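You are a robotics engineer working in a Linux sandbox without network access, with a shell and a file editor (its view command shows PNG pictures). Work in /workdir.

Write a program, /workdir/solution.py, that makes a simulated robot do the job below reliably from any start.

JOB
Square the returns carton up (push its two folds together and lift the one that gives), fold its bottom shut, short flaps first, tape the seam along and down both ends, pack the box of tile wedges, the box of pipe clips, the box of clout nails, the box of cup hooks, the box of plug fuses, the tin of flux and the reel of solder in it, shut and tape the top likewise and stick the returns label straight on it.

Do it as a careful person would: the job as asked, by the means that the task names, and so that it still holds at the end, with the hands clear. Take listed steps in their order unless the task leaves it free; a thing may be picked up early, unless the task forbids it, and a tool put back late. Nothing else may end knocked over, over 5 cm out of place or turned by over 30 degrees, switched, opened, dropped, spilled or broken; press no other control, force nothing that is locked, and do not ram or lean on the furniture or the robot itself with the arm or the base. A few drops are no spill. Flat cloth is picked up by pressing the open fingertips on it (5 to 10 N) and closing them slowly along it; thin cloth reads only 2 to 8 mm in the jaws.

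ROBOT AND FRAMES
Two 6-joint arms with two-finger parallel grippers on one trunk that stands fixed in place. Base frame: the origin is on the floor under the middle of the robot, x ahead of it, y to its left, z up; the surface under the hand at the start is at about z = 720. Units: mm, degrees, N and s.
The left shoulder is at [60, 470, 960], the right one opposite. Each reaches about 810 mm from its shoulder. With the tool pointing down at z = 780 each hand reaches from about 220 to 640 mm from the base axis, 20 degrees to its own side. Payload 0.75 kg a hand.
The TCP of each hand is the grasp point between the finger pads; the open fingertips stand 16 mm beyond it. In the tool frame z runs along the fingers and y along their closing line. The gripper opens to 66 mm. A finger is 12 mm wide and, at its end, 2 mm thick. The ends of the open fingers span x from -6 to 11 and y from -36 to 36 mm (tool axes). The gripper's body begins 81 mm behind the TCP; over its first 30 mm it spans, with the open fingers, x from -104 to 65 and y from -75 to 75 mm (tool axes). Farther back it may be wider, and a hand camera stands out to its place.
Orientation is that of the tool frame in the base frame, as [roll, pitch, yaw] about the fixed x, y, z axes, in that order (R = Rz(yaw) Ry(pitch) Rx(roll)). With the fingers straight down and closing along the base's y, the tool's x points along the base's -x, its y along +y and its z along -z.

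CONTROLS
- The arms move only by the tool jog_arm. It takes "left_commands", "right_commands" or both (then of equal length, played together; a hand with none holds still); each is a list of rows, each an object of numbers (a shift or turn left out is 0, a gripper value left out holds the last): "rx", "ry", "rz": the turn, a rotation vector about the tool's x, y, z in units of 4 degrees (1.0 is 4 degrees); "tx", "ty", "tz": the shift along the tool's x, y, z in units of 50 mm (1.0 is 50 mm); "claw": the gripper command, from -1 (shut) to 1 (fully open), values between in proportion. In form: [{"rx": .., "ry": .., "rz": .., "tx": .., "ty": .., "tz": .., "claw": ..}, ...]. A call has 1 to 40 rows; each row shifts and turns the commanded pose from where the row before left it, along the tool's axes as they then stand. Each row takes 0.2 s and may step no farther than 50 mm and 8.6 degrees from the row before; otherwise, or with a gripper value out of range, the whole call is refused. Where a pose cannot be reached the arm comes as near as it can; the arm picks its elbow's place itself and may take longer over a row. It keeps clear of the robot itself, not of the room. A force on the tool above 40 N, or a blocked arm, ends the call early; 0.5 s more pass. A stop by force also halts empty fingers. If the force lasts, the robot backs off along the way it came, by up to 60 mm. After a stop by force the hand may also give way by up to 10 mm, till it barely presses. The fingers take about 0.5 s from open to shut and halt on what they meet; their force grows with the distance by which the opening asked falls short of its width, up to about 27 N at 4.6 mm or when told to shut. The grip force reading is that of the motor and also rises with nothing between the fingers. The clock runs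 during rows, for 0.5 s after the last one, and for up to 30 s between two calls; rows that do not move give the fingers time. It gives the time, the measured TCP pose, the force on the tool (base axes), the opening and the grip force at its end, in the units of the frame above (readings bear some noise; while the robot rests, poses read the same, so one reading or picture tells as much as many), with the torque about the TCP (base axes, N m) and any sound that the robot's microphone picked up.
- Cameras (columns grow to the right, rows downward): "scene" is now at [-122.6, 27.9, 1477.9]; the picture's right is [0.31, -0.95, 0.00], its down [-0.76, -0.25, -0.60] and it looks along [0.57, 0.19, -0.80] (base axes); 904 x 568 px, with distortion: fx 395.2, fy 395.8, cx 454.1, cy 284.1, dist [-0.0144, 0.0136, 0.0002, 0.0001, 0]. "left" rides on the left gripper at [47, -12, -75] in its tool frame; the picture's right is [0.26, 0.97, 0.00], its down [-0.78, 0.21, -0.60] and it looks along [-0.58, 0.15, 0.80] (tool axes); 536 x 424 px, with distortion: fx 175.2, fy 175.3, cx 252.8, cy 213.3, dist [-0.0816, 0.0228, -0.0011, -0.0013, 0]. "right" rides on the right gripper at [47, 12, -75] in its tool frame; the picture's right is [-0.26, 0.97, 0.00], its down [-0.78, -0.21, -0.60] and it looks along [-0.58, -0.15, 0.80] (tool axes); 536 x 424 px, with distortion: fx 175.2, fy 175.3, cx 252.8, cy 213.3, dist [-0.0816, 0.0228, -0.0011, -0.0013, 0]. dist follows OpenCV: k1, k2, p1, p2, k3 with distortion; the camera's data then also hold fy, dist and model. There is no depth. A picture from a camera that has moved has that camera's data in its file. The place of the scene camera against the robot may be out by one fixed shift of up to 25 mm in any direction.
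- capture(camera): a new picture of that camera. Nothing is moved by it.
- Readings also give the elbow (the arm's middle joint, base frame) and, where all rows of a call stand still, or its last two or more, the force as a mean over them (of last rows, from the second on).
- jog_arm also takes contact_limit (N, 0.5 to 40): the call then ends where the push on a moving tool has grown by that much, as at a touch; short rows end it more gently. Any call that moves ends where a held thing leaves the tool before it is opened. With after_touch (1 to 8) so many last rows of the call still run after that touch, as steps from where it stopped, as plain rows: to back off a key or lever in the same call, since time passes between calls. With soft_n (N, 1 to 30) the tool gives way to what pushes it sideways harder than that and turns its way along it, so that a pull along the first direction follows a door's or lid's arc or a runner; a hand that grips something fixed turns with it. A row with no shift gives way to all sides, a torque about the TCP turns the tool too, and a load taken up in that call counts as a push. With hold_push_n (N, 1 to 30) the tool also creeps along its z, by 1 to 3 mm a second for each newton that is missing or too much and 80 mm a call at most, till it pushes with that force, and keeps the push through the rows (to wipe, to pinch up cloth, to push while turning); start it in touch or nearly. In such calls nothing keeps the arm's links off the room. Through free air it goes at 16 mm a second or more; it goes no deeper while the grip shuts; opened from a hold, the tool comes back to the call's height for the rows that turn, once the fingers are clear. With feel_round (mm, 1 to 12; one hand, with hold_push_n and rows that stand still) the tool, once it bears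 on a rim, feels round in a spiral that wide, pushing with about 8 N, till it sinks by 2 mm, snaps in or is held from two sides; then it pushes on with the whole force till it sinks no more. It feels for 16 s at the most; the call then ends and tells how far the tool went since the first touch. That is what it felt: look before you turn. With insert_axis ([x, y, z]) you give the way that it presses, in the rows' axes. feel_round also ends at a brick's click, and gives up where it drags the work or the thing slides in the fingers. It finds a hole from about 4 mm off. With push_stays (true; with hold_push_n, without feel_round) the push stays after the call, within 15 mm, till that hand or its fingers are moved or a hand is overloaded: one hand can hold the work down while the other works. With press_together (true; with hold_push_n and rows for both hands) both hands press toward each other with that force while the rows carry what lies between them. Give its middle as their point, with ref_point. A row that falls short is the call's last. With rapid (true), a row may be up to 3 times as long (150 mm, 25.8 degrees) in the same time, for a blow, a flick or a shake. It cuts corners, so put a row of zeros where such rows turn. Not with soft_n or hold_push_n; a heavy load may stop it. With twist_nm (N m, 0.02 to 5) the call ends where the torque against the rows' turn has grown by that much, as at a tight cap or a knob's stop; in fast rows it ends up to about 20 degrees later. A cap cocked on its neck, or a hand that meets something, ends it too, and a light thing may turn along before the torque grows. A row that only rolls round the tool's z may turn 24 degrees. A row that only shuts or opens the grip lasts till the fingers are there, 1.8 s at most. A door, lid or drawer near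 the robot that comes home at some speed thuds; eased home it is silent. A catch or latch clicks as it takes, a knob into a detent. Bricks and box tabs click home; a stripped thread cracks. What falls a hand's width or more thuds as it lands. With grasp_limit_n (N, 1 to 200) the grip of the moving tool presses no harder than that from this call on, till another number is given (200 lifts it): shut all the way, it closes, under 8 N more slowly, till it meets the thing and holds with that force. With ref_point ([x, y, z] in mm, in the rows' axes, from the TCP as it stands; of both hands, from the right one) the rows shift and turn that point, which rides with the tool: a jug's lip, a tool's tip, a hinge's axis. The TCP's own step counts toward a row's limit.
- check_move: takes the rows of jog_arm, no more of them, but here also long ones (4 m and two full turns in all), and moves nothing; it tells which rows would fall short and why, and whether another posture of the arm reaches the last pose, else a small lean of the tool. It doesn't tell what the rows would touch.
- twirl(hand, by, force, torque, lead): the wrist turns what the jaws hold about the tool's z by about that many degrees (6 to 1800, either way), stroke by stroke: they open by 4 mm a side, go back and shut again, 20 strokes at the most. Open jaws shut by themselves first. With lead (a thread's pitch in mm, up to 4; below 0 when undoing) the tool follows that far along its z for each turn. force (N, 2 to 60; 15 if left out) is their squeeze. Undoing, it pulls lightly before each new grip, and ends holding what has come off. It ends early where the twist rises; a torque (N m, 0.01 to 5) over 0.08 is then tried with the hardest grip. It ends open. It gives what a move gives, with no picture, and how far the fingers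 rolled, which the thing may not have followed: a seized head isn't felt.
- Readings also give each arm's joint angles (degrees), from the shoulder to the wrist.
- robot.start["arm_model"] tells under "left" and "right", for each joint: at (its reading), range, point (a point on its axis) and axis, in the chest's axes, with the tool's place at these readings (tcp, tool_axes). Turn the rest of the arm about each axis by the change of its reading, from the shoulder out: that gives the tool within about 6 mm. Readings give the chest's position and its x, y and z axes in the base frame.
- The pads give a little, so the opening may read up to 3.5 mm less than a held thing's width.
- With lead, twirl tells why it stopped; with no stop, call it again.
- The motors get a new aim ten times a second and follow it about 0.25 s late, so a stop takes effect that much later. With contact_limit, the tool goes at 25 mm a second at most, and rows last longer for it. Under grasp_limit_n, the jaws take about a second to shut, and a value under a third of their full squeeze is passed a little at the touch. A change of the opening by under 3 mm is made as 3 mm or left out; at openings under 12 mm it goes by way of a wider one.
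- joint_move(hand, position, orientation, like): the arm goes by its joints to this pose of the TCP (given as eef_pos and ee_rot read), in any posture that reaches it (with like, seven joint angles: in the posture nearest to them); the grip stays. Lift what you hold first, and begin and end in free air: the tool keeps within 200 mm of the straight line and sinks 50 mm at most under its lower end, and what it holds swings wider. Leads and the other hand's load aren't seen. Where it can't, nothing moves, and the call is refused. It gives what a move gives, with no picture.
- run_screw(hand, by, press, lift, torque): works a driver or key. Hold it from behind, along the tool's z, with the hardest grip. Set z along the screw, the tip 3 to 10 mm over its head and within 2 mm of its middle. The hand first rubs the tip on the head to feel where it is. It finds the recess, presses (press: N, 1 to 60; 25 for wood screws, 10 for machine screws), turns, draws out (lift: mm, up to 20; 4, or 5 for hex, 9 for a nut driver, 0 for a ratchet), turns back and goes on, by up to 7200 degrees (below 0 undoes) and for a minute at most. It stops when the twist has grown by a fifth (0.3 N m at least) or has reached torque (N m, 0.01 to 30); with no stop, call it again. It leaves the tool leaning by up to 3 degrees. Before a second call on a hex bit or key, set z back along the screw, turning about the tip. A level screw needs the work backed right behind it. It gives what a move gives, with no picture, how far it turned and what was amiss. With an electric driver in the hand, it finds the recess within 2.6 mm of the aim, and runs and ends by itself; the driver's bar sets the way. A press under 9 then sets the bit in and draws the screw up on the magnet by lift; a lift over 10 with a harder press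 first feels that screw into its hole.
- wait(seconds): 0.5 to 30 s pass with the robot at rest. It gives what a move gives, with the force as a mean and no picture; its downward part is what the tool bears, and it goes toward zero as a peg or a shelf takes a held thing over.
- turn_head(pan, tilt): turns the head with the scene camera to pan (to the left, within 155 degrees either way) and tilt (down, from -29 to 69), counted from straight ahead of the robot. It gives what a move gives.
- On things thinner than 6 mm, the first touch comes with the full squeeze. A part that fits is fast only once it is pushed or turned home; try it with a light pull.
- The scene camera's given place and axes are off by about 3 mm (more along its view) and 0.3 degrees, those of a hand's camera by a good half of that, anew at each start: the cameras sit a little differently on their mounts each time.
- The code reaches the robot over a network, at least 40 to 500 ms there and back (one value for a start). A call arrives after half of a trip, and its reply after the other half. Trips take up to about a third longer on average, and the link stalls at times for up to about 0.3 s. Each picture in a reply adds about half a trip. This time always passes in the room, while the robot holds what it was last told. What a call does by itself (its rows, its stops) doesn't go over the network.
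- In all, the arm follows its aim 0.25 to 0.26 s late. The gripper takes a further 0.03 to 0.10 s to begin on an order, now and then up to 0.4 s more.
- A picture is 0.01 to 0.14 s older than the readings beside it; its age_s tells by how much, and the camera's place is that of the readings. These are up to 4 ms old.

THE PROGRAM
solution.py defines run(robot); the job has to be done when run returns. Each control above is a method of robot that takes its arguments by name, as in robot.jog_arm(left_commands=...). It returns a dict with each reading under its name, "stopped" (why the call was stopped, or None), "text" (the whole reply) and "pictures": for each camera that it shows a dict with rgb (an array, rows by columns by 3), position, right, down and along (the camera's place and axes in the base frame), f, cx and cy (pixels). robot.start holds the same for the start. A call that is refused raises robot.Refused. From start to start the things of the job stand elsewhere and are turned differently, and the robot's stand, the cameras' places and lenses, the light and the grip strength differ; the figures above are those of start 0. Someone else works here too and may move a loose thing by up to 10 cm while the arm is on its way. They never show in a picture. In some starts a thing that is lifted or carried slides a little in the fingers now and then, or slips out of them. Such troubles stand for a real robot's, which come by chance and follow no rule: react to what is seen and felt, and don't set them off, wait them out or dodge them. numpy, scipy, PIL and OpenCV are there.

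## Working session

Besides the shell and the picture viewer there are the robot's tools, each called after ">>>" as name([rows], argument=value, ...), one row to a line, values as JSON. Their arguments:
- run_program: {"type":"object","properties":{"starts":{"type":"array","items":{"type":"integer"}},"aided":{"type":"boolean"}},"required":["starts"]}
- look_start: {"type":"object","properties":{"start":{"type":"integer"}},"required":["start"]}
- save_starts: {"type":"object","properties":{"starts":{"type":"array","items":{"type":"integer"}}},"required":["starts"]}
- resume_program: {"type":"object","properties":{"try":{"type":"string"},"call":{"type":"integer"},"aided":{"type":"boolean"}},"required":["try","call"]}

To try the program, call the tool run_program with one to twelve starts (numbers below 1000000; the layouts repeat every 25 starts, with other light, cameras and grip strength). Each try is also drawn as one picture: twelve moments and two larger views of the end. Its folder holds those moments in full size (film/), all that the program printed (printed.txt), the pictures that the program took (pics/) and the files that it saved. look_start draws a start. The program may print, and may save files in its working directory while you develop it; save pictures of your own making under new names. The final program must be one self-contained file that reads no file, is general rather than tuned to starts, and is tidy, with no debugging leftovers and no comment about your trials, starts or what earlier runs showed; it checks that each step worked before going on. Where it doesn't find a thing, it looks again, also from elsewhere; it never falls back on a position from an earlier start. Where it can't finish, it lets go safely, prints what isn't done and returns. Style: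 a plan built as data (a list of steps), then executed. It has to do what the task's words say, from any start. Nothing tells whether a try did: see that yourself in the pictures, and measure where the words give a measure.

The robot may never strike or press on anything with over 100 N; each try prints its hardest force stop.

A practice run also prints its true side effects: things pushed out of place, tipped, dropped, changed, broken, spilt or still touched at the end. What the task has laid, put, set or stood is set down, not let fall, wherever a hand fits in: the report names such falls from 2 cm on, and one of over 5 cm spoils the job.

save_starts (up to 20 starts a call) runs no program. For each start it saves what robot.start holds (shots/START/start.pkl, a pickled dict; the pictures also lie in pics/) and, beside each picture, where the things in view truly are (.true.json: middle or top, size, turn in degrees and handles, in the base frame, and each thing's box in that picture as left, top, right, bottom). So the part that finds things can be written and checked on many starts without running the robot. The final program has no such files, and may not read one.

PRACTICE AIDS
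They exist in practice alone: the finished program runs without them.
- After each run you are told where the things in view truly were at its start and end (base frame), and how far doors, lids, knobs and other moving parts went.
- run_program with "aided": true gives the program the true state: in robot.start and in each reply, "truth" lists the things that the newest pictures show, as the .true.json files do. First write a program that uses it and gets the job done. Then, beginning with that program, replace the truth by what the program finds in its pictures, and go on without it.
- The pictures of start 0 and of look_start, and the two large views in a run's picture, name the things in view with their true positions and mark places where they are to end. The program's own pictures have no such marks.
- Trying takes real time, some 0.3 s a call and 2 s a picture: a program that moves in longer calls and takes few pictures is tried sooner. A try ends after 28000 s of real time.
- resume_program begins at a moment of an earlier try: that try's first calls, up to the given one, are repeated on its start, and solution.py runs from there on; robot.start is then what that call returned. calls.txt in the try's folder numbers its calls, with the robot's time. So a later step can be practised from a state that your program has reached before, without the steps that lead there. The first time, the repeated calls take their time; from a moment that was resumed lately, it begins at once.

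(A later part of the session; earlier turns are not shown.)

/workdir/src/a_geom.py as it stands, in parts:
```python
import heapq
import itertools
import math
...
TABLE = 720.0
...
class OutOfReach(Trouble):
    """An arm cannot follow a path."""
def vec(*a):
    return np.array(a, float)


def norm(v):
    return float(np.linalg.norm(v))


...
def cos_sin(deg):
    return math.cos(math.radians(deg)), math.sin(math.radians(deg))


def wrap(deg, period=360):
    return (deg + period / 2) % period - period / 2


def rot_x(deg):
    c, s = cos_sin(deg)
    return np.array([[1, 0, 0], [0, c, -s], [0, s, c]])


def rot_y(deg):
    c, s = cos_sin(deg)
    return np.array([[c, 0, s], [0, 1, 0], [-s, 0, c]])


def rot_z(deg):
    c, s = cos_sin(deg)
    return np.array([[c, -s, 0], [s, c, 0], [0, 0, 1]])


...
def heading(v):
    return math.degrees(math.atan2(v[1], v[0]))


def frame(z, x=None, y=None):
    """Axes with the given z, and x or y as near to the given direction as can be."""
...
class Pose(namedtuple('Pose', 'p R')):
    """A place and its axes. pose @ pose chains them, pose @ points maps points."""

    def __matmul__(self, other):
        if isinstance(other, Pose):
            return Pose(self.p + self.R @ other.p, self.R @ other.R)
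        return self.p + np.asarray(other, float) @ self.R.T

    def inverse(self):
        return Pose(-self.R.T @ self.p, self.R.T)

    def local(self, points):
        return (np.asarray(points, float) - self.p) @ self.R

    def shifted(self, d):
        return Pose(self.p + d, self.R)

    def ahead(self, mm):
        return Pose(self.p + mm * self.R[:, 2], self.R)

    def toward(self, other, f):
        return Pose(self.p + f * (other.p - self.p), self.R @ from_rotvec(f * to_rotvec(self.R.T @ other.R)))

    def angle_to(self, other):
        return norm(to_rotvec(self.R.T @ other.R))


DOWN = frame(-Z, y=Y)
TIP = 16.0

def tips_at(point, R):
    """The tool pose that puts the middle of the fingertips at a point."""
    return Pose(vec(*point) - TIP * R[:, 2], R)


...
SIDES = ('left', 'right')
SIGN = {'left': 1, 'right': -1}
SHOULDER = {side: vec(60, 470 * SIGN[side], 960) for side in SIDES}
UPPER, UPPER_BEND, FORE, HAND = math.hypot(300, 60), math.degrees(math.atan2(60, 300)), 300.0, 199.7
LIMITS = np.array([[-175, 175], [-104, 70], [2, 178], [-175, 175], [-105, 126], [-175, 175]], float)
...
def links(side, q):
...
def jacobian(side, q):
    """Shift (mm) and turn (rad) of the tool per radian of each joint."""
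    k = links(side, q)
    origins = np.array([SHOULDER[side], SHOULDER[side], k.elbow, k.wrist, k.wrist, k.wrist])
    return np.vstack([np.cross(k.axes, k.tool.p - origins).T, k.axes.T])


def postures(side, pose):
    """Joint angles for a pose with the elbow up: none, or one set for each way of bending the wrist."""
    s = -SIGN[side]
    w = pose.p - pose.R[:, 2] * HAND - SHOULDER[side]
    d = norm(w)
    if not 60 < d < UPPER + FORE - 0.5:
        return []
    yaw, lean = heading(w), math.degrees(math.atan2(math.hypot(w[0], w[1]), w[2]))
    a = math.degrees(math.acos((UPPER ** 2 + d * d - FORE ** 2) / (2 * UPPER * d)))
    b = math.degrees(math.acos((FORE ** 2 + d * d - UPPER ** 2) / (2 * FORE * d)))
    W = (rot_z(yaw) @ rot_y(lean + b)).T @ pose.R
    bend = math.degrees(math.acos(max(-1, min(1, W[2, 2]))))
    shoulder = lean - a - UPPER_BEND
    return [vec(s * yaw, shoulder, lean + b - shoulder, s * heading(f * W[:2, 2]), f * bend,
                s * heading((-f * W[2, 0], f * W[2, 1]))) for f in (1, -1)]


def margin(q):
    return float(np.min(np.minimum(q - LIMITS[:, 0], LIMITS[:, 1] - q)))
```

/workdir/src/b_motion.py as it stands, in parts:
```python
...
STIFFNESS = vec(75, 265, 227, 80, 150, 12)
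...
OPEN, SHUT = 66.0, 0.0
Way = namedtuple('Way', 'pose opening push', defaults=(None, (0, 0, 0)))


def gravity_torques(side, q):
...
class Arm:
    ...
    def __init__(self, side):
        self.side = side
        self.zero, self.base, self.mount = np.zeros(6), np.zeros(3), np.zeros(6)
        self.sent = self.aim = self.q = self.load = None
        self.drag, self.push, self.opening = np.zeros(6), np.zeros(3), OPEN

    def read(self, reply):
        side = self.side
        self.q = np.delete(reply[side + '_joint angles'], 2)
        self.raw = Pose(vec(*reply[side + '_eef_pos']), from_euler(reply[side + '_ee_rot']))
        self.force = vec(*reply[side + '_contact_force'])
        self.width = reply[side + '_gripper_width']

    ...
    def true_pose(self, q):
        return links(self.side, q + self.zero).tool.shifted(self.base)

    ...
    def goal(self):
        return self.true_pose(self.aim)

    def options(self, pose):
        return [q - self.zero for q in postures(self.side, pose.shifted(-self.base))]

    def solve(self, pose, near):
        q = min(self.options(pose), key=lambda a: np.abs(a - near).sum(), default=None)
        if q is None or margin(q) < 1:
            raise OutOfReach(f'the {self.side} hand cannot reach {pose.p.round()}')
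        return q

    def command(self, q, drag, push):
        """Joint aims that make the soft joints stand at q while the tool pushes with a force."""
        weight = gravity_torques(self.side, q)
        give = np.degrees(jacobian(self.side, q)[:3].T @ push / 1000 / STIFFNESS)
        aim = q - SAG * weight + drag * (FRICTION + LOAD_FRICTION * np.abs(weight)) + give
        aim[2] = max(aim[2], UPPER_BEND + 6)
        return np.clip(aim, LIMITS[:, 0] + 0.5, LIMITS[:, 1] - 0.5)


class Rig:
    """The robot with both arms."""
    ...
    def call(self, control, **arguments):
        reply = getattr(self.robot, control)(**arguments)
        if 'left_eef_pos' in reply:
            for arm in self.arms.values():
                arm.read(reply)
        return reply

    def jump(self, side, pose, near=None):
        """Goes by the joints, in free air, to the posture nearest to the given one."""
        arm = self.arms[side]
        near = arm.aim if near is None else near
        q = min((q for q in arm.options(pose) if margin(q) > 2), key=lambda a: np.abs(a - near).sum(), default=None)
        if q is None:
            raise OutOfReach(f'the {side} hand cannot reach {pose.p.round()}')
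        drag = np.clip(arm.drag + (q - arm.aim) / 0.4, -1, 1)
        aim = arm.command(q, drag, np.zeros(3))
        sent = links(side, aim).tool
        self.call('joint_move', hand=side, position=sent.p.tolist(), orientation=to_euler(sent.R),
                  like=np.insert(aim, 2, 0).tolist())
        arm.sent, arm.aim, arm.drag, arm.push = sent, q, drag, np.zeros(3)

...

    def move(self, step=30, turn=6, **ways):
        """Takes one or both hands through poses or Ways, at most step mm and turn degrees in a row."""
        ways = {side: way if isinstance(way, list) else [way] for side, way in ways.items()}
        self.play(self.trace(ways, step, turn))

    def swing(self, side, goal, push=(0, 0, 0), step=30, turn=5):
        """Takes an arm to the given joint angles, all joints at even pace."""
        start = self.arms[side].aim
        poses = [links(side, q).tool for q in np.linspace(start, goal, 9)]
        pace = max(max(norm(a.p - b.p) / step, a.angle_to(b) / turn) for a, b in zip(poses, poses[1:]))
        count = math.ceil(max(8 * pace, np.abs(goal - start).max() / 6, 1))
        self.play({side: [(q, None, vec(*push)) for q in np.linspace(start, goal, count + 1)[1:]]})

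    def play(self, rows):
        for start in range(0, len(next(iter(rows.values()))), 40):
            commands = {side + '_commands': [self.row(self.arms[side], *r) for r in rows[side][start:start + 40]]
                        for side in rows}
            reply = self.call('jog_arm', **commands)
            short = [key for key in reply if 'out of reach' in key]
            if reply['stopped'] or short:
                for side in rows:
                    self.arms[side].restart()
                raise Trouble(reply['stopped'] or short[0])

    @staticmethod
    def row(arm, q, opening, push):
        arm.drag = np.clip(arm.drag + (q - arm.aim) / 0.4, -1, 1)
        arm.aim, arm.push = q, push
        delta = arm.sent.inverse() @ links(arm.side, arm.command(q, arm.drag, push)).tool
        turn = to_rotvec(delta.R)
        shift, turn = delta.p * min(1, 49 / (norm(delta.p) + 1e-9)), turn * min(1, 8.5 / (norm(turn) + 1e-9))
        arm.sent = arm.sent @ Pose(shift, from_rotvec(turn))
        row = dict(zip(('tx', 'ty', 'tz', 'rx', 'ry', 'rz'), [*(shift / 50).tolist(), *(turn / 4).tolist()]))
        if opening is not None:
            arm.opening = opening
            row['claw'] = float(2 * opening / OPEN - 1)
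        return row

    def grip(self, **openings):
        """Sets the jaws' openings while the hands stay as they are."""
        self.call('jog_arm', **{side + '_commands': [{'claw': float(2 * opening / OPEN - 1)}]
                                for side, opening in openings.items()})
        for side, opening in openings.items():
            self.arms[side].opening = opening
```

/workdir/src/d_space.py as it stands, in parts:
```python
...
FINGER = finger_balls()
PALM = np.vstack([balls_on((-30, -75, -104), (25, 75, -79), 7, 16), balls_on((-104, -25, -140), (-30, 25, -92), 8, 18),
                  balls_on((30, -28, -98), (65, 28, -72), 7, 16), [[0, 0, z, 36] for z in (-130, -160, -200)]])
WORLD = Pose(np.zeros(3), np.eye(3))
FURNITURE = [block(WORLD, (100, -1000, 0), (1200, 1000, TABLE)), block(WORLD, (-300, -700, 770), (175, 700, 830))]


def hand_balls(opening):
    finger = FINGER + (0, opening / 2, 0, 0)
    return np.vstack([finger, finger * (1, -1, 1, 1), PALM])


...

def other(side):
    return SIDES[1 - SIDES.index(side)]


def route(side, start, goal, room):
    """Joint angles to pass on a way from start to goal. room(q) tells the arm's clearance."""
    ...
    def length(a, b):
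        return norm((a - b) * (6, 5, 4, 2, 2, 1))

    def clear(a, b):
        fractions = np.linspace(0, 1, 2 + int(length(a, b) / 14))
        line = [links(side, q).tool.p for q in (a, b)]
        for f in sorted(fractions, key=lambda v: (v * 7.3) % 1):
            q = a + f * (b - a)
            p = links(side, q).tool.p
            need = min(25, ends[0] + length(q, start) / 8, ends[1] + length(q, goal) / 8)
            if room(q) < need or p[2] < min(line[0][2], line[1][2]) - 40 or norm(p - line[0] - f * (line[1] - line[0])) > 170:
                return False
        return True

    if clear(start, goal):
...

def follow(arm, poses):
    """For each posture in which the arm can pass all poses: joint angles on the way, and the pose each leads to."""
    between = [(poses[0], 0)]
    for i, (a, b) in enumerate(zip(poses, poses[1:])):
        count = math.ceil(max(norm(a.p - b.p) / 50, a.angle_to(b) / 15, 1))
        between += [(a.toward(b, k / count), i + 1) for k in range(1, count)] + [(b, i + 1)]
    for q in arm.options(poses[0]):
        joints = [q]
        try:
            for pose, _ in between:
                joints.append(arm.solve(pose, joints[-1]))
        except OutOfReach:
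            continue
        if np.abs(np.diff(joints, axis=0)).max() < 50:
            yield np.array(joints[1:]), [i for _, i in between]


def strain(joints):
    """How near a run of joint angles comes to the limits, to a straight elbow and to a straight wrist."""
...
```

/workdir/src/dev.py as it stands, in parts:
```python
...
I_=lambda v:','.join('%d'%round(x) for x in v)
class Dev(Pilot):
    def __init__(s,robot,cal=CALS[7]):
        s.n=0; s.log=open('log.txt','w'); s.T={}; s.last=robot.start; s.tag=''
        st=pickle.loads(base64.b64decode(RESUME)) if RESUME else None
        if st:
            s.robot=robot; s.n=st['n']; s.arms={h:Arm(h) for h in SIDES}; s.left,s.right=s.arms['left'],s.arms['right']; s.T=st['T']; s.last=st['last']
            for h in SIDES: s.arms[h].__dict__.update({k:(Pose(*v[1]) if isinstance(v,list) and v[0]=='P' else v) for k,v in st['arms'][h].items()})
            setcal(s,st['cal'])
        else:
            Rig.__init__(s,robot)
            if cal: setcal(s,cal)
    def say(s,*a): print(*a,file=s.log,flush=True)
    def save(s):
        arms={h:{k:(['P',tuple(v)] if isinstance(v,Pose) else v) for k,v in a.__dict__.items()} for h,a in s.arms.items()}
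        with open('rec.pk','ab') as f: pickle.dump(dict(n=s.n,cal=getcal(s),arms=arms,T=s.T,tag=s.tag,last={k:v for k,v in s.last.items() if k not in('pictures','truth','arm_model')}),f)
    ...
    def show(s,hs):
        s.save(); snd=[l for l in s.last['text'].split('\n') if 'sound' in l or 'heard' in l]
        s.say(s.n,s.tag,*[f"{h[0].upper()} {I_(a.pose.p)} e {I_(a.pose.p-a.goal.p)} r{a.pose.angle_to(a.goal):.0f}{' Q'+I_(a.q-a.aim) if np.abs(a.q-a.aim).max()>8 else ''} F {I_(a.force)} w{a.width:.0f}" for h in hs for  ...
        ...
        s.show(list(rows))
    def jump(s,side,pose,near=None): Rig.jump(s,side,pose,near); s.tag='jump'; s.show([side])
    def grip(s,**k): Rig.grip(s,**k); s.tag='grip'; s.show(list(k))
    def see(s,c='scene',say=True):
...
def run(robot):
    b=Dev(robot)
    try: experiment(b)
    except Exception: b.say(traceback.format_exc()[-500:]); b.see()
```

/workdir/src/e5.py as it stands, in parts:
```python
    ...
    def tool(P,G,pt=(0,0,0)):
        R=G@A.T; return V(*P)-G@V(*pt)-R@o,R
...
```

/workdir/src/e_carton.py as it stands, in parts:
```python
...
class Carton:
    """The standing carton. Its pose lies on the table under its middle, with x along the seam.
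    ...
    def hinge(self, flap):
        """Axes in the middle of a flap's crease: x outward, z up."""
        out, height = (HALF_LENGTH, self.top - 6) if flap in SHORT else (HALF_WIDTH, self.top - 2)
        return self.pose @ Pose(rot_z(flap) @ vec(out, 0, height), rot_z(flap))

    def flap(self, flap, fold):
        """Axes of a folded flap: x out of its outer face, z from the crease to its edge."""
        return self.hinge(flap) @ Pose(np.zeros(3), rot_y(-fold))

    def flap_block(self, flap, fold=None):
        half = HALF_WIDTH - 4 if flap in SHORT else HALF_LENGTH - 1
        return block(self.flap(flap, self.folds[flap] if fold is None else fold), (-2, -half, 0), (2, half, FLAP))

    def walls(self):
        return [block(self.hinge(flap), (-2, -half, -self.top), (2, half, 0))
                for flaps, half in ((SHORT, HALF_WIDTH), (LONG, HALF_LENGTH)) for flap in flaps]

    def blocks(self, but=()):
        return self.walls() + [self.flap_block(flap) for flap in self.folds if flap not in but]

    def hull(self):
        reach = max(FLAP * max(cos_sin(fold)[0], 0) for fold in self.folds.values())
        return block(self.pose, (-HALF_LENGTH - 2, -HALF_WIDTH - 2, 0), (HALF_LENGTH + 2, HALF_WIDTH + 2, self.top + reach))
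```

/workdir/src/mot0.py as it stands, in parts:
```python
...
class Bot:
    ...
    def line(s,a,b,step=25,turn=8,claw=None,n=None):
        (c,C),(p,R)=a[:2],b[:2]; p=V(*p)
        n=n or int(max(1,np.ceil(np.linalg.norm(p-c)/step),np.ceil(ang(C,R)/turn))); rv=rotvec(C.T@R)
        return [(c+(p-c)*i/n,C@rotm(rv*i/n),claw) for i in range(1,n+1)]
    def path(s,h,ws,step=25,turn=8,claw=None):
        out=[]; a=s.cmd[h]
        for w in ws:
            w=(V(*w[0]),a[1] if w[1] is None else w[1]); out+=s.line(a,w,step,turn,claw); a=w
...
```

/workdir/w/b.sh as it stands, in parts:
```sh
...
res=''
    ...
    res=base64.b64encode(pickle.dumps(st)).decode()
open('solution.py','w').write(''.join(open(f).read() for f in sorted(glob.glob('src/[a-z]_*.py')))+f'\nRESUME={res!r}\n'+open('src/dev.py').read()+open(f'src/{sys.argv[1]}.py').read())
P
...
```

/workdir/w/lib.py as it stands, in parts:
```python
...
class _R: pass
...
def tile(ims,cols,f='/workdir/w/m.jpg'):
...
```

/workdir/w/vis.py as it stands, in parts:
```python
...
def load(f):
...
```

View /workdir/w/m.png

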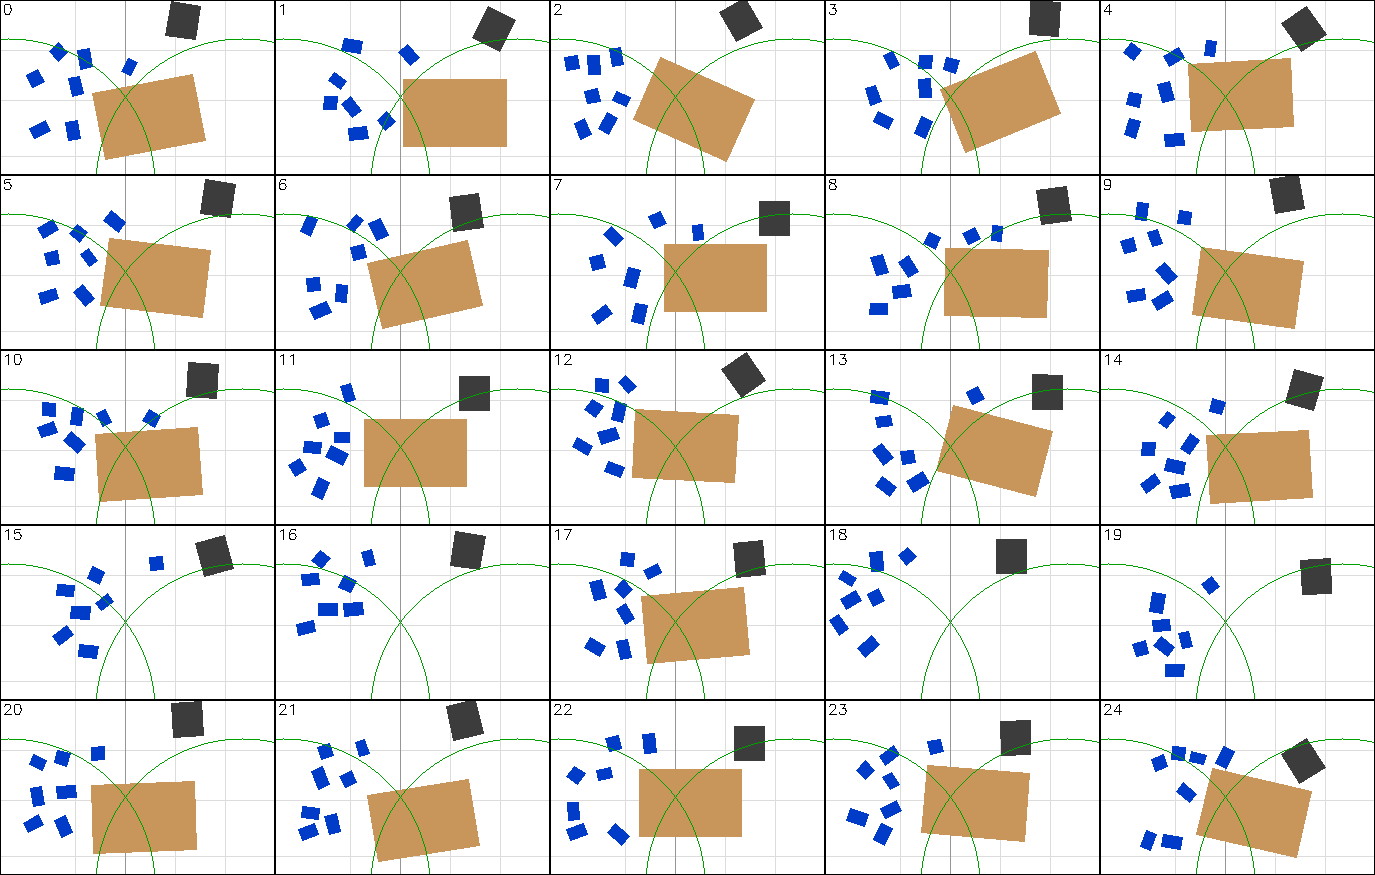

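```bash
cd /workdir
cp -r src /tmp/src_old
python3 - <<'P'
s=open('src/a_geom.py').read()
s=s.replace('import heapq\n','')
s=s.replace('''    """A place and its axes. pose @ pose chains them, pose @ points maps points."""''','''    """A place and its axes, or a stack of them. pose @ pose chains them, pose @ points maps points."""''')
s=s.replace('''            return Pose(self.p + self.R @ other.p, self.R @ other.R)
        return self.p + np.asarray(other, float) @ self.R.T
''','''            return Pose(self.p + (self.R @ other.p[..., None])[..., 0], self.R @ other.R)
        return self.p + (self.R @ np.asarray(other, float)[..., None])[..., 0]
''')
s=s.replace("Pose(self.p + mm * self.R[:, 2], self.R)","Pose(self.p + mm * self.R[..., 2], self.R)")
s=s.replace("return Pose(vec(*point) - TIP * R[:, 2], R)","return Pose(np.asarray(point, float) - TIP * R[..., 2], R)")
s=s.replace('''DOWN = frame(-Z, y=Y)
''','''def stack(poses):
    return Pose(np.array([pose.p for pose in poses]), np.array([pose.R for pose in poses]))


def turned(R):
    return Pose(np.zeros(R.shape[:-1]), R)


WORLD = turned(np.eye(3))
DOWN = frame(-Z, y=Y)
''')
i=s.index('def postures'); j=s.index('def margin')
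s=s[:i]+'''def postures(side, pose):
    """Joint angles for a pose, or a stack, with the elbow up: one set for each way of bending the wrist; NaN if none."""
    s = -SIGN[side]
    x, y, z = (pose.p - pose.R[..., 2] * HAND - SHOULDER[side]).T
    d = np.sqrt(x * x + y * y + z * z)
    d = np.where((d > 60) & (d < UPPER + FORE - 0.5), d, np.nan)
    yaw, lean = np.arctan2(y, x), np.arctan2(np.hypot(x, y), z)
    shoulder = lean - np.arccos((UPPER ** 2 + d * d - FORE ** 2) / (2 * UPPER * d)) - math.radians(UPPER_BEND)
    pitch = lean + np.arccos((FORE ** 2 + d * d - UPPER ** 2) / (2 * FORE * d))
    cy, sy, cp, sp = np.cos(yaw), np.sin(yaw), np.cos(pitch), np.sin(pitch)
    fore = np.array([[cy * cp, -sy, cy * sp], [sy * cp, cy, sy * sp], [-sp, 0 * sp, cp]]).T
    W = fore @ pose.R
    bend = np.arccos(np.clip(W[..., 2, 2], -1, 1))
    return np.degrees([np.array([s * yaw, shoulder, pitch - shoulder, s * np.arctan2(f * W[..., 1, 2], f * W[..., 0, 2]),
                                 f * bend, s * np.arctan2(f * W[..., 2, 1], -f * W[..., 2, 0])]).T for f in (1, -1)])


def margin(q):
    """Degrees to the nearest joint limit."""
    return np.nan_to_num(np.minimum(q - LIMITS[:, 0], LIMITS[:, 1] - q).min(-1), nan=-1)
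'''
open('src/a_geom.py','w').write(s)

s=open('src/b_motion.py').read()
s=s.replace('''Way = namedtuple('Way', 'pose opening push', defaults=(None, (0, 0, 0)))
''','''NO_PUSH = np.zeros(3)
Way = namedtuple('Way', 'pose opening push', defaults=(None, NO_PUSH))
Knot = namedtuple('Knot', 'q opening push', defaults=(None, NO_PUSH))
Load = namedtuple('Load', 'balls weight centre point up')
NO_LOAD = Load(np.zeros((0, 4)), 0.0, np.zeros(3), TIP * Z, None)
''')
s=s.replace("self.sent = self.aim = self.q = self.load = None","self.sent = self.aim = self.q = None\n        self.load, self.borne = NO_LOAD, 0.0")
s=s.replace('''        return [q - self.zero for q in postures(self.side, pose.shifted(-self.base))]''','''        return postures(self.side, pose.shifted(-self.base)) - self.zero''')
s=s.replace('''        q = min(self.options(pose), key=lambda a: np.abs(a - near).sum(), default=None)
        if q is None or margin(q) < 1:''','''        q = min(self.options(pose), key=lambda a: np.abs(a - near).sum())
        if margin(q) < 1:''')
s=s.replace('''while the tool pushes with a force."""
        weight = gravity_torques(self.side, q)
        give = np.degrees(jacobian(self.side, q)[:3].T @ push / 1000 / STIFFNESS)
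''','''while the tool bears its load and pushes with a force."""
        weight, R, lift = gravity_torques(self.side, q), links(self.side, q).tool.R, self.borne * Z
        torque = np.cross(R @ self.load.point, push) + np.cross(R @ self.load.centre, lift)
        give = np.degrees(jacobian(self.side, q).T @ np.append(push + lift, torque) / 1000 / STIFFNESS)
''')
i=s.index('    def jump('); j=s.index('    def play(')
s=s[:i]+'''    def move(self, step=30, turn=6, **ways):
        """Takes one or both hands straight to a pose or Way each."""
        ways = {side: way if isinstance(way, Way) else Way(way) for side, way in ways.items()}
        count = max(max(norm(way.pose.p - self.arms[side].goal.p) / 25, way.pose.angle_to(self.arms[side].goal) / 8, 1)
                    for side, way in ways.items())
        knots = {}
        for side, way in ways.items():
            arm = self.arms[side]
            knots[side] = [Knot(arm.aim)]
            for f in np.linspace(0, 1, math.ceil(count) + 1)[1:]:
                q = arm.solve(arm.goal.toward(way.pose, f), knots[side][-1].q)
                knots[side].append(Knot(q, way.opening, arm.push + f * (way.push - arm.push)))
        self.follow(step, turn, **{side: run[1:] for side, run in knots.items()})

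    def follow(self, step=30, turn=6, **knots):
        """Takes one or both arms through Knots, side by side, at most step mm and turn degrees in a row."""
        rows = {side: [] for side in knots}
        last = {side: Knot(self.arms[side].aim, None, self.arms[side].push) for side in knots}
        for pair in zip(*knots.values()):
            target = dict(zip(knots, pair))
            count = max(self.rows_needed(side, last[side], knot, step, turn) for side, knot in target.items())
            for side, (q, opening, push) in target.items():
                rows[side] += [Knot(last[side].q + f * (q - last[side].q), opening,
                                    last[side].push + f * (push - last[side].push)) for f in np.arange(1, count + 1) / count]
            last = target
        self.play(rows)

    @staticmethod
    def rows_needed(side, a, b, step, turn):
        poses = [links(side, q).tool for q in np.linspace(a.q, b.q, 5)]
        pace = max(max(norm(u.p - v.p) / step, u.angle_to(v) / turn) for u, v in zip(poses, poses[1:]))
        return math.ceil(max(4 * pace, np.abs(b.q - a.q).max() / 8, norm(b.push - a.push) / 5, 1) - 0.05)

'''+s[j:]
s=s.replace('''        arm.aim, arm.push = q, push
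''','''        arm.aim, arm.push = q, push
        arm.borne += np.clip(arm.load.weight - arm.borne, -1.5, 1.5)
''')
open('src/b_motion.py','w').write(s)

s=open('src/d_space.py').read()
s=s.replace('WORLD = Pose(np.zeros(3), np.eye(3))\n','')
i=s.index('def hand_balls'); j=s.index('def other')
s=s[:i]+'''LIMB_RADII = vec(36, 36, 36, 36, 36, 38, 45, 52, 40, 30, 30, 30)
Balls = namedtuple('Balls', 'centres radii')


def arm_balls(side, tool, q, opening, load):
    """Balls that cover an arm, or a stack of them: first the fingers and what they hold, then the hand and links."""
    finger = FINGER + (0, opening / 2, 0, 0)
    hand = np.vstack([finger, finger * (1, -1, 1, 1), load.balls, PALM])
    yaw, lean = np.radians(-SIGN[side] * q[..., 0]), np.radians(q[..., 1] + UPPER_BEND)
    upper = UPPER * np.array([np.cos(yaw) * np.sin(lean), np.sin(yaw) * np.sin(lean), np.cos(lean)]).T[..., None, :]
    elbow, wrist, f = SHOULDER[side] + upper, tool.ahead(-HAND).p[..., None, :], np.linspace(0, 1, 8)[:, None]
    centres = [tool.p[..., None, :] + hand[:, :3] @ tool.R.swapaxes(-1, -2), wrist + f * (elbow - wrist),
               elbow - f[1:5] * upper]
    return Balls(np.concatenate(centres, -2).astype(np.float32), np.append(hand[:, 3], LIMB_RADII).astype(np.float32))


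def gap_to_blocks(balls, blocks):
    gap = np.full(balls.centres.shape[:-2], 100.0)
    points = balls.centres.reshape(-1, 3)
    low, high = points.min(0) - 80, points.max(0) + 80
    for pose, half in blocks:
        extent = np.abs(pose.R) @ half
        if np.all(pose.p + extent > low) and np.all(pose.p - extent < high):
            beyond = np.abs(np.float32(pose.R.T) @ points.T - np.float32(pose.p @ pose.R)[:, None]) - np.float32(half)[:, None]
            apart = np.sqrt((np.maximum(beyond, 0) ** 2).sum(0)) + np.minimum(beyond.max(0), 0)
            gap = np.minimum(gap, (apart.reshape(balls.centres.shape[:-1]) - balls.radii).min(-1))
    return gap


def gap_between(balls, others):
    """The least gap between two arms, reckoned with every third ball of the hands."""
    mine, theirs = (np.r_[0:len(b.radii) - 15:3, -15:0] for b in (balls, others))
    centres = balls.centres[..., mine, :]
    apart = (distance.cdist(centres.reshape(-1, 3), others.centres[theirs]) - others.radii[theirs]).min(1)
    return (apart.reshape(centres.shape[:-1]) - balls.radii[mine]).min(-1)


'''+s[j:]
s=s.replace('''        line = [links(side, q).tool.p for q in (a, b)]
        for f in sorted(fractions, key=lambda v: (v * 7.3) % 1):
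            q = a + f * (b - a)
            p = links(side, q).tool.p
            need = min(25, ends[0] + length(q, start) / 8, ends[1] + length(q, goal) / 8)
            if room(q) < need or p[2] < min(line[0][2], line[1][2]) - 40 or norm(p - line[0] - f * (line[1] - line[0])) > 170:
                return False
        return True
''','''        path = (a + f * (b - a) for f in sorted(fractions, key=lambda v: (v * 7.3) % 1))
        return all(room(q) >= min(25, ends[0] + length(q, start) / 8, ends[1] + length(q, goal) / 8) for q in path)
''')
i=s.index('def follow(')
s=s[:i]+'''def strain(q):
    """How near joint angles come to their limits, to a straight elbow and to a straight wrist."""
    spare, elbow = margin(q), np.nan_to_num(q[..., 2]) - UPPER_BEND
    cost = np.maximum(0, 1 - spare / 12) + 2 * np.maximum(0, 1 - elbow / 40) ** 2
    cost += 0.5 * np.maximum(0, 1 - np.abs(np.nan_to_num(q[..., 4])) / 15)
    return np.where((spare < 2.5) | (elbow < 14), np.inf, cost)


Station = namedtuple('Station', 'poses opening push avoid touch cost', defaults=(NO_PUSH, (), (), 0.0))
Path = namedtuple('Path', 'side knots picks cost room')


class Pilot(Rig):
    """The robot, with a sense of the room that its arms need."""

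    def balls(self, side, q=None, opening=None):
        arm = self.arms[side]
        q = arm.aim if q is None else q
        return arm_balls(side, arm.true_pose(q), q, arm.opening if opening is None else opening, arm.load)

    def room_at(self, side, station, picks, q, load, partner):
        balls = arm_balls(side, Pose(station.poses.p[picks], station.poses.R[picks]), q, station.opening, load)
        body = Balls(balls.centres[:, -len(PALM) - len(LIMB_RADII):], balls.radii[-len(PALM) - len(LIMB_RADII):])
        gaps = [gap_to_blocks(balls, station.avoid), gap_to_blocks(body, [*station.touch, *FURNITURE])]
        return np.min(gaps if partner is None else [*gaps, gap_between(balls, partner) - 15], 0)

    def costs(self, side, stations, want, turn, stay, load, partners):
        """Dynamic programming over the stations' poses and both wrist postures."""
        arm, total, before, trail = self.arms[side], None, None, []
        for station, partner in zip(stations, partners):
            count = len(station.poses.p)
            q, axes = arm.options(station.poses).reshape(-1, 6), np.tile(station.poses.R.reshape(-1, 9), (2, 1))
            own = (strain(q).reshape(2, -1) + station.cost).ravel()
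            live = np.flatnonzero(own < np.inf)
            if total is None:
                apart = np.abs(q[live] - arm.aim)
                reach, came = 0.02 * apart.sum(1) + np.where(stay & (apart.max(1) > 40), np.inf, 0), live
            else:
                was, was_q, was_axes = before
                barred = distance.cdist(q[live], was_q, 'chebyshev') > 40
                if turn is None:
                    barred |= live[:, None] % count != was % count
                else:
                    barred |= axes[live] @ was_axes.T < 1 + 2 * cos_sin(turn)[0]
                step = np.where(barred, np.inf, total + 0.04 * distance.cdist(q[live], was_q))
                reach, came = step.min(1), step.argmin(1)
            keep = reach < np.inf
            if not keep.any():
                raise OutOfReach(f'the {side} hand cannot reach {station.poses.p[0].round()}')
            live, reach, came = live[keep], reach[keep], came[keep]
            picks, back = np.unique(live % count, return_inverse=True)
            room = self.room_at(side, station, picks, q[picks], load, partner)[back]
            keep = room > 0
            if not keep.any():
                raise OutOfReach(f'the {side} hand finds no room at {station.poses.p[0].round()}')
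            live, room = live[keep], room[keep]
            total = reach[keep] + own[live] + 4 * np.maximum(0, 1 - room / want) ** 2
            before = live, q[live], axes[live]
            trail.append((live % count, q[live], came[keep], room))
        return total, trail

    def plan(self, side, stations, want=12, turn=None, stay=False, load=None, beside=None):
        """The best path that takes one pose from each station.

        The whole arm keeps clear of a station's blocks to avoid, and all but the fingers and their load of those to
        touch, if it can by want mm. From station to station the tool turns by turn degrees at most; without turn it
        takes the same pick at all of them. With stay the path begins near the present joint angles. The other arm
        stands still, or passes the knots beside."""
        partners = [self.balls(other(side), *knot[:2]) for knot in beside or [Knot(None)]]
        partners = partners + partners[-1:] * len(stations)
        total, trail = self.costs(side, stations, want, turn, stay, load or self.arms[side].load, partners)
        at, knots, picks, room = total.argmin(), [], [], math.inf
        for station, (pick, q, came, gap) in zip(stations[::-1], trail[::-1]):
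            knots.insert(0, Knot(q[at], station.opening, station.push))
            picks.insert(0, pick[at])
            room, at = min(room, gap[at]), came[at]
        return Path(side, knots, picks, total.min() / len(stations), room)

    def plan_both(self, left, right, **how):
        """Paths that both hands pass side by side, station by station."""
        stations = {'left': left, 'right': right}
        for side in SIDES:
            first = self.plan(side, stations[side], beside=[Knot(AWAY)], **how)
            try:
                second = self.plan(other(side), stations[other(side)], beside=first.knots, **how)
            except OutOfReach:
                if side == SIDES[-1]:
                    raise
                continue
            return {path.side: path for path in (first, second)}

    def travel(self, side, goal, blocks):
        """Takes an arm through free air to the given joint angles."""
        arm, partner = self.arms[side], self.balls(other(side))

        def room(q):
            balls = self.balls(side, q)
            if arm.load.up is not None and (arm.true_pose(q).R @ arm.load.up)[2] < -0.25:
                return -1
            return min(gap_to_blocks(balls, [*blocks, *FURNITURE]), gap_between(balls, partner) - 15)

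        step, turn = (25, 4) if arm.load.weight else (40, 7)
        self.follow(step, turn, **{side: [Knot(q) for q in route(side, arm.aim, goal, room)]})

    def approach(self, path, blocks):
        """Brings a hand to the beginning of its path."""
        side, (q, opening, _) = path.side, path.knots[0]
        self.travel(side, q, blocks)
        if opening != self.arms[side].opening:
            self.grip(**{side: opening})
'''
s=s.replace("Station = namedtuple","AWAY = vec(-90, -30, 100, 0, 60, 0)\nStation = namedtuple")
open('src/d_space.py','w').write(s)
s=open('src/dev.py').read()
s=s.replace("    def jump(s,side,pose,near=None): Rig.jump(s,side,pose,near); s.tag='jump'; s.show([side])\n","")
s=s.replace("{k:(Pose(*v[1]) if isinstance(v,list) and v[0]=='P' else v) for k,v in st['arms'][h].items()})","{k:({'P':Pose,'L':Load}[v[0]](*v[1]) if isinstance(v,list) else v) for k,v in st['arms'][h].items() if v is not None})")
s=s.replace("['P',tuple(v)] if isinstance(v,Pose) else v","['P',tuple(v)] if isinstance(v,Pose) else ['L',tuple(v)] if isinstance(v,Load) else v")
open('src/dev.py','w').write(s)
P
cat > src/x1.py <<'E'
def standing(b,which='bottom'):
    cs=[];ys=[]
    for n,d in(('front',87),('back',87),('left',122),('right',122)):
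        t=b.T.get(f'returns carton {n} {which} flap')
        if t and t['seen']==b.n:
            a=vec(*t['axis']); inward=np.cross(a,Z); cs.append(vec(*t['pivot'])+inward*d); ys.append(heading(a)+(90 if d>100 else 0))
    if not cs: return None
    c=np.mean(cs,0); y=ys[0]+np.mean(wrap(np.array(ys)-ys[0],180))
    return Pose(vec(c[0],c[1],TABLE),rot_z(wrap(y-b.seam,180)+b.seam))
def update(b,C):
    b.see(); C.pose=standing(b,'bottom' if C.top>150 else 'top') or C.pose; b.say('      C',I_(C.pose.p),'%.1f'%heading(C.pose.R[:,0]))
def family(*ranges):
    return np.array(list(itertools.product(*ranges)),float)
def pushes(C,flap,folds,r,F,leans,sides,rolls=(0,180)):
    H=C.hinge(flap); avoid=C.blocks(but=[flap]); tags=family(leans,sides,rolls)
    R=np.array([H.R@rot_x(sd)@rot_y(lean)@DOWN@rot_z(roll) for lean,sd,roll in tags]); cost=np.abs(tags[:,1])/100
    st=[Station(tips_at(C.flap(flap,0)@(g,0,r),R),SHUT,NO_PUSH,avoid+[C.flap_block(flap,0)],(),cost) for g in(40,20)]
    return st+[Station(tips_at(C.flap(flap,a)@(4,0,r),R),SHUT,-F(a)*C.flap(flap,a).R[:,0],avoid,[C.flap_block(flap,a)],cost) for a in folds],tags
def free(knots): return [Knot(k.q,k.opening) for k in knots]
ROLLER=vec(235.3,-33.5,0)
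def hold(beta): return tips_at((60,0,-22),rot_y(-beta)@DOWN)
HOLD=hold(36)
GUN=np.array([[u,0,0,17] for u in range(-50,80,20)]+[[133+29*cos_sin(a)[0],25+29*cos_sin(a)[1],0,25] for a in range(0,360,30)]+[[u,-15,w,12] for u in(190,205) for w in(-17,0,17)]+[[235,-33,w,12] for w in(-17,0,17)],float)
GUNLOAD=Load(np.column_stack([HOLD.local(GUN[:,:3]),GUN[:,3]]),4.5,HOLD.local((130,10,0)),HOLD.local(ROLLER),HOLD.R.T@Z)
def gun_R(e,roll=0,yaw=0):
    c,s=cos_sin(e); u=-(X*c+Z*s); v=-X*s+Z*c
    return rot_z(yaw)@rot_x(roll)@np.column_stack([u,v,np.cross(u,v)])
def roller_at(C,x,z,es,F=(0,0),dev=(0,),like=None,y=0):
    tags=family(es,dev,dev); R=np.array([gun_R(*t) for t in tags])
    cost=(np.abs(tags[:,1])+np.abs(tags[:,2]))/6+(np.abs(tags[:,0]-like)/20 if like else 0)
    return Station(C.pose@Pose(vec(x,y,z)-R@ROLLER,R)@HOLD,SHUT,C.pose.R@vec(F[0],0,F[1]),(),[C.hull()],cost),tags
def straddle(C,x,F=14):
    tags=family((30,40,50),(0,180)); R=np.array([C.pose.R@rot_y(lean)@DOWN@rot_z(roll) for lean,roll in tags])
    return [Station(tips_at(C.pose@(x,0,C.top+h),R),OPEN,-f*Z,(),C.walls()) for h,f in((75,0),(44,2),(20,F),(3,F))]
def aside(C,x,y,F=14):
    tags=family((30,45,60),(-30,-60,-90,-120),(0,180)); R=np.array([C.pose.R@rot_z(az)@rot_y(lean)@DOWN@rot_z(roll) for lean,az,roll in tags])
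    return [Station(tips_at(C.pose@(x,y,C.top+h),R),SHUT,-f*Z,(),C.walls(),np.abs(tags[:,0]-50)/40+np.abs(tags[:,1]+90)/60) for h,f in((40,0),(8,0),(3,F))]
def gunsay(b,C):
    t=next((t for n,t in b.T.items() if 'gun' in n),None); G=b.right.pose@HOLD.inverse()
    if t and t['seen']==b.n: b.say('      gun h err',I_(C.pose.R.T@(vec(*t['handles'][0])-G.p)),'roller',I_(C.pose.local(G@ROLLER)))
def tape_path(C):
    T=C.top; D=(-8,-4,0,4,8); up=range(80,96,5); dn=range(20,36,5); st=[]
    st+=[roller_at(C,-136-g,T-62,up,(F,0),like=88) for g,F in((25,0),(8,0),(0,6))]
    st+=[roller_at(C,-136,T-h,up,(6,0),like=85) for h in(45,30,15,5)]
    st+=[roller_at(C,-124-12*cos_sin(a)[0],T+12*cos_sin(a)[1],range(70,91,5),(3*cos_sin(a)[0],-3*cos_sin(a)[1]),like=80) for a in(0,30,60,90)]
    st+=[roller_at(C,x,T+12,range(20,86,4),(0,-7),D) for x in range(-114,115,12)]
    st+=[roller_at(C,124+12*cos_sin(a)[1],T+12*cos_sin(a)[0],dn,(-3*cos_sin(a)[1],-3*cos_sin(a)[0]),like=25) for a in(0,30,60,90)]
    st+=[roller_at(C,136,T-h,dn,(-5,0),like=25) for h in(10,25,40,55,70)]
    return [s for s,t in st],[t for s,t in st]
E
cat > /tmp/t.py <<'E'
exec(open('/workdir/w/lib.py').read()); exec(open('src/x1.py').read())
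import time
r=_R(); r.start=pickle.load(open('/workdir/shots/7/start.pkl','rb')); b=Pilot(r); b.left.aim=AWAY
for c in((340,0),(400,0),(330,-50),(420,30)):
  for top in(189,106):
    out=[]
    for seam in(130,140,150,160,170,180):
        C=Carton(Pose(vec(*c,TABLE),rot_z(seam)),top); C.folds=dict.fromkeys(C.folds,90); st,tags=tape_path(C); t=time.time()
        try:
            p=b.plan('right',st,turn=11,load=GUNLOAD); T=np.array([t[i] for t,i in zip(tags,p.picks)]); out.append('%d:%.2f dev%d room%d'%(seam,p.cost,np.abs(T[:,1:]).max(),p.room))
        except OutOfReach as e: out.append('%d:%s'%(seam,str(e)[15:]))
    print(c,top,' | '.join(out),'%.1fs'%(time.time()-t))
E
python3 /tmp/t.py
```

```text
(340, 0) 189 130:cannot reach [ 163.  225. 1016.] | 140:cannot reach [ 251.   98. 1016.] | 150:cannot reach [ 153.  129. 1016.] | 160:0.61 dev8 room62 | 170:0.47 dev8 room62 | 180:0.43 dev4 room62 1.5s
(340, 0) 106 130:cannot reach [163. 225. 933.] | 140:cannot reach [117. 199. 851.] | 150:0.54 dev8 room9 | 160:0.45 dev4 room9 | 170:0.40 dev4 room9 | 180:0.38 dev0 room9 1.7s
(400, 0) 189 130:cannot reach [ 223.  225. 1016.] | 140:cannot reach [ 275.  129. 1016.] | 150:cannot reach [ 171.  153. 1016.] | 160:0.55 dev8 room62 | 170:0.50 dev4 room62 | 180:cannot reach [ 562.    9. 1035.] 0.0s
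(400, 0) 106 130:cannot reach [223. 225. 933.] | 140:0.82 dev8 room15 | 150:0.50 dev8 room9 | 160:0.43 dev4 room9 | 170:0.39 dev0 room9 | 180:0.46 dev0 room9 1.4s
(330, -50) 189 130:cannot reach [ 153.  175. 1016.] | 140:cannot reach [ 223.   64. 1016.] | 150:cannot reach [ 132.   85. 1016.] | 160:0.54 dev8 room62 | 170:0.44 dev4 room62 | 180:0.38 dev0 room62 1.8s
(330, -50) 106 130:cannot reach [153. 175. 933.] | 140:0.66 dev8 room12 | 150:0.49 dev4 room9 | 160:0.42 dev4 room9 | 170:0.37 dev0 room9 | 180:0.37 dev0 room9 1.7s
(420, 30) 189 130:cannot reach [ 243.  255. 1016.] | 140:cannot reach [ 295.  159. 1016.] | 150:cannot reach [ 177.  181. 1016.] | 160:0.62 dev8 room62 | 170:cannot reach [ 581.   11. 1035.] | 180:cannot reach [ 582.   39. 1035.] 0.0s
(420, 30) 106 130:cannot reach [243. 255. 933.] | 140:cannot reach [295. 159. 933.] | 150:0.56 dev8 room12 | 160:0.48 dev4 room9 | 170:0.48 dev0 room9 | 180:cannot reach [582.  39. 952.] 0.0s
```

```bash
cd /workdir; cat > /tmp/t.py <<'E'
exec(open('/workdir/w/lib.py').read()); exec(open('src/x1.py').read())
import time
r=_R(); r.start=pickle.load(open('/workdir/shots/7/start.pkl','rb')); b=Pilot(r); b.left.aim=b.right.aim=AWAY
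A=(0,15,30,45,60,75,90,105,120,135)
for c in((340,0),(370,0),(400,0),(400,-40),(330,-50)):
  for top in(189,106):
    out=[]
    for seam in(150,160):
        C=Carton(Pose(vec(*c,TABLE),rot_z(seam)),top); t=time.time()
        for side,fl in(('left',0),('right',180)):
          st,tags=pushes(C,fl,A,50,lambda a:5,range(-20,41,10),range(-40,41,10),(0,90,180,270))
          try:
            p=b.plan(side,st,turn=15); out.append('%d %s:%.2f room%d %s>%s'%(seam,side[0],p.cost,p.room,tags[p.picks[0]].astype(int),tags[p.picks[-1]].astype(int)))
          except OutOfReach as e: out.append('%d:%s'%(seam,str(e)[15:]))
    print(c,top,' | '.join(out),'%.1fs'%(time.time()-t))
E
python3 /tmp/t.py | sed 's/  */ /g'
```

```text
(340, 0) 189 150 l:0.71 room10 [ 10 0 180]>[ 0 0 180] | 150 r:0.98 room7 [10 20 0]>[0 0 0] | 160 l:0.73 room9 [ 10 10 180]>[ 0 0 180] | 160 r:1.06 room7 [10 30 0]>[-10 0 0] 0.6s
(340, 0) 106 150 l:0.73 room5 [ 0 0 180]>[ 0 0 180] | 150 r:0.89 room7 [10 10 0]>[10 0 0] | 160 l:0.76 room5 [ 10 0 180]>[ 0 0 180] | 160 r:0.96 room7 [10 20 0]>[0 0 0] 0.7s
(370, 0) 189 150 l:0.70 room9 [ 20 0 180]>[ 0 0 180] | 150 r:1.13 room7 [10 30 0]>[-20 0 0] | 160 l:0.72 room9 [ 10 10 180]>[ 0 0 180] | 160 r:1.17 room7 [10 40 0]>[-20 0 0] 0.6s
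(370, 0) 106 150 l:0.73 room5 [ 0 0 180]>[ 0 0 180] | 150 r:0.97 room7 [10 20 0]>[0 0 0] | 160 l:0.75 room5 [ 10 0 180]>[ 0 0 180] | 160 r:1.05 room7 [10 30 0]>[-10 0 0] 0.6s
(400, 0) 189 150 l:0.68 room10 [ 20 0 180]>[ 0 0 180] | 150 r:1.51 room3 [10 30 0]>[-20 0 0] | 160 l:0.72 room9 [ 10 10 180]>[ 0 0 180] | 160 r:1.59 room3 [10 40 0]>[-20 0 0] 0.5s
(400, 0) 106 150 l:0.72 room5 [ 10 0 180]>[ 0 0 180] | 150 r:1.17 room7 [10 30 0]>[-20 0 0] | 160 l:0.75 room5 [ 10 0 180]>[ 0 0 180] | 160 r:1.23 room7 [10 40 0]>[-20 0 0] 0.6s
(400, -40) 189 150 l:0.71 room9 [ 20 0 180]>[ 0 0 180] | 150 r:1.04 room7 [10 30 0]>[-10 0 0] | 160 l:0.76 room9 [ 10 10 180]>[ 0 0 180] | 160 r:1.11 room7 [10 40 0]>[-20 0 0] 0.5s
(400, -40) 106 150 l:0.75 room5 [ 10 0 180]>[ 0 0 180] | 150 r:0.93 room7 [10 20 0]>[0 0 0] | 160 l:0.78 room5 [ 10 0 180]>[ 0 0 180] | 160 r:1.01 room7 [10 30 0]>[-10 0 0] 0.7s
(330, -50) 189 150 l:0.73 room9 [ 10 10 180]>[ 0 0 180] | 150 r:0.83 room7 [10 20 0]>[10 0 0] | 160 l:0.77 room9 [ 10 10 180]>[ 0 0 180] | 160 r:0.90 room7 [10 20 0]>[0 0 0] 0.7s
(330, -50) 106 150 l:0.76 room5 [ 10 0 180]>[ 0 0 180] | 150 r:0.78 room7 [10 10 0]>[10 0 0] | 160 l:0.79 room5 [ 10 0 180]>[ 0 0 180] | 160 r:0.83 room7 [10 10 0]>[10 0 0] 0.8s
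```

```bash
cd /workdir
cat src/x1.py > src/e20.py; cat >> src/e20.py <<'E'
def fold(b,C,flaps,A,r,F,leans,sides):
    P=b.plan_both(*[pushes(C,f,A,r,F,leans,sides,(0,90,180,270))[0] for f in flaps],turn=15); b.say([(p.cost,p.room) for p in P.values()])
    for s in SIDES: b.approach(P[s],[C.hull()])
    b.follow(6,**{s:P[s].knots[1:] for s in SIDES}); b.call('wait',seconds=30); update(b,C)
    b.follow(12,**{s:free(P[s].knots[::-1]) for s in SIDES}); update(b,C)
def experiment(b):
    b.seam=160
    R=lambda a:rot_z(a)@rot_y(-3.4)@rot_z(-90)@frame(-Z,x=-Y)
    b.move(step=15,right=tips_at((390,-167,1020),R(0))); b.move(step=15,right=tips_at((320,-132,1005),R(-20)))
    b.move(step=8,right=Way(tips_at((320,-132,964),R(-20)),None,vec(0,0,-2)))
    b.grip(right=30); b.move(right=tips_at((318,-140,1040),R(-20)))
    C=Carton(Pose(vec(350,-50,TABLE),rot_z(160)),189); update(b,C)
    fold(b,C,(0,180),(0,15,30,45,60,75,90,105,120,135),50,lambda a:np.interp(a,(0,15,90,135),(1,8,7,5)),range(-20,41,10),range(-40,41,10))
    C.folds.update({0:90,180:90})
    fold(b,C,(-90,90),(0,15,30,45,60,75,90),55,lambda a:np.interp(a,(0,15,90),(1,9,9)),range(-10,51,10),range(-50,51,10))
    C.folds.update({90:53,-90:53})
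    G0=Pose(vec(332,-548,749),rot_z(5)); P=G0@hold(34)
    b.travel('right',b.right.options(P.shifted(50*Z))[1],[C.hull()]); b.grip(right=50)
    l=b.plan('left',straddle(C,88)); b.approach(l,[C.hull()]); b.follow(8,left=l.knots[1:]); update(b,C); C.folds.update({90:90,-90:90})
    b.move(step=15,right=P); b.grip(right=SHUT); b.right.load=GUNLOAD
    b.move(step=12,right=P.shifted(50*Z)); b.follow(20,3,right=[Knot(b.right.options(G0.shifted(240*Z)@HOLD)[0])])
    st,tags=tape_path(C); p=b.plan('right',st,turn=11,beside=[Knot(AWAY)])
    gaps=[gap_between(b.balls('right',k.q),b.balls('left')) for k in p.knots]; b.say(I_(gaps)); b.say(*[I_(t[i]) for t,i in zip(tags,p.picks)])
    b.approach(p,[C.hull()]); b.see(); gunsay(b,C)
    for i,j in((1,3),(3,7),(7,11),(11,18)): b.follow(5,3,right=p.knots[i:j]); b.see(); gunsay(b,C)
    b.move(left=b.left.goal); b.move(left=b.left.goal.shifted(40*Z)); b.move(left=Way(b.left.goal.shifted(10*Z+C.pose.R@vec(30,-70,0)),SHUT)); update(b,C)
    l=b.plan('left',aside(C,-20,-68)); b.approach(l,[C.hull()]); b.follow(8,left=l.knots[1:])
    b.say(I_([gap_between(b.balls('right',k.q),b.balls('left')) for k in p.knots[18:]]))
    for i,j in((18,31),(31,35),(35,37),(37,40)): b.follow(6,3,right=p.knots[i:j]); b.see(); gunsay(b,C)
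    for e in(40,50,60,70,80):
        c,s=cos_sin(e); x=124+max(12,24.5*s-11*c)
        b.move(5,3,right=Way(C.pose@Pose(vec(x,0,C.top-70)-gun_R(e)@ROLLER,gun_R(e))@HOLD,None,C.pose.R@vec(-5,0,0))); b.see(); gunsay(b,C)
E
time w/b.sh e20 29 38; grep -v '^[0-9]* \+\(grip \)\?[LR] \|^   ' w/dry/log.txt
```

```text
dry ok
[(np.float64(0.5364225864092691), np.float64(9.999984741210938)), (np.float64(0.7960309460237474), np.float64(3.6257326036797437))]
[(np.float64(0.4217448942845279), np.float64(11.294828414916992)), (np.float64(0.4781276063515754), np.float64(14.63840103149414))]
162,146,138,140,143,148,152,135,137,135,113,87,78,41,4,-9,-12,-20,-22,-33,-44,-46,-41,-49,-40,-34,-37,-48,-54,-40,-53,-42,-36,-32,-29,-26,-24,-15,-25,-16
85,0,0 85,0,0 85,0,0 85,0,0 85,0,0 85,0,0 85,0,0 80,0,0 80,0,0 80,0,0 75,0,0 68,-4,0 60,-8,4 52,-8,0 44,-4,0 36,0,0 36,0,0 36,0,0 36,0,0 36,0,0 36,0,0 36,0,0 36,0,0 36,0,0 36,0,0 36,0,0 36,0,0 36,0,0 36,0,0 32,0,0 28,0,0 25,0,0 25,0,0 25,0,0 25,0,0 25,0,0 25,0,0 25,0,0 25,0,0 25,0,0
33,32,33,38,45,53,62,72,82,92,102,113,124,133,139,143,146,148,152,155,159,163
real	0m7.032s
user	0m9.960s
sys	0m0.512s
```

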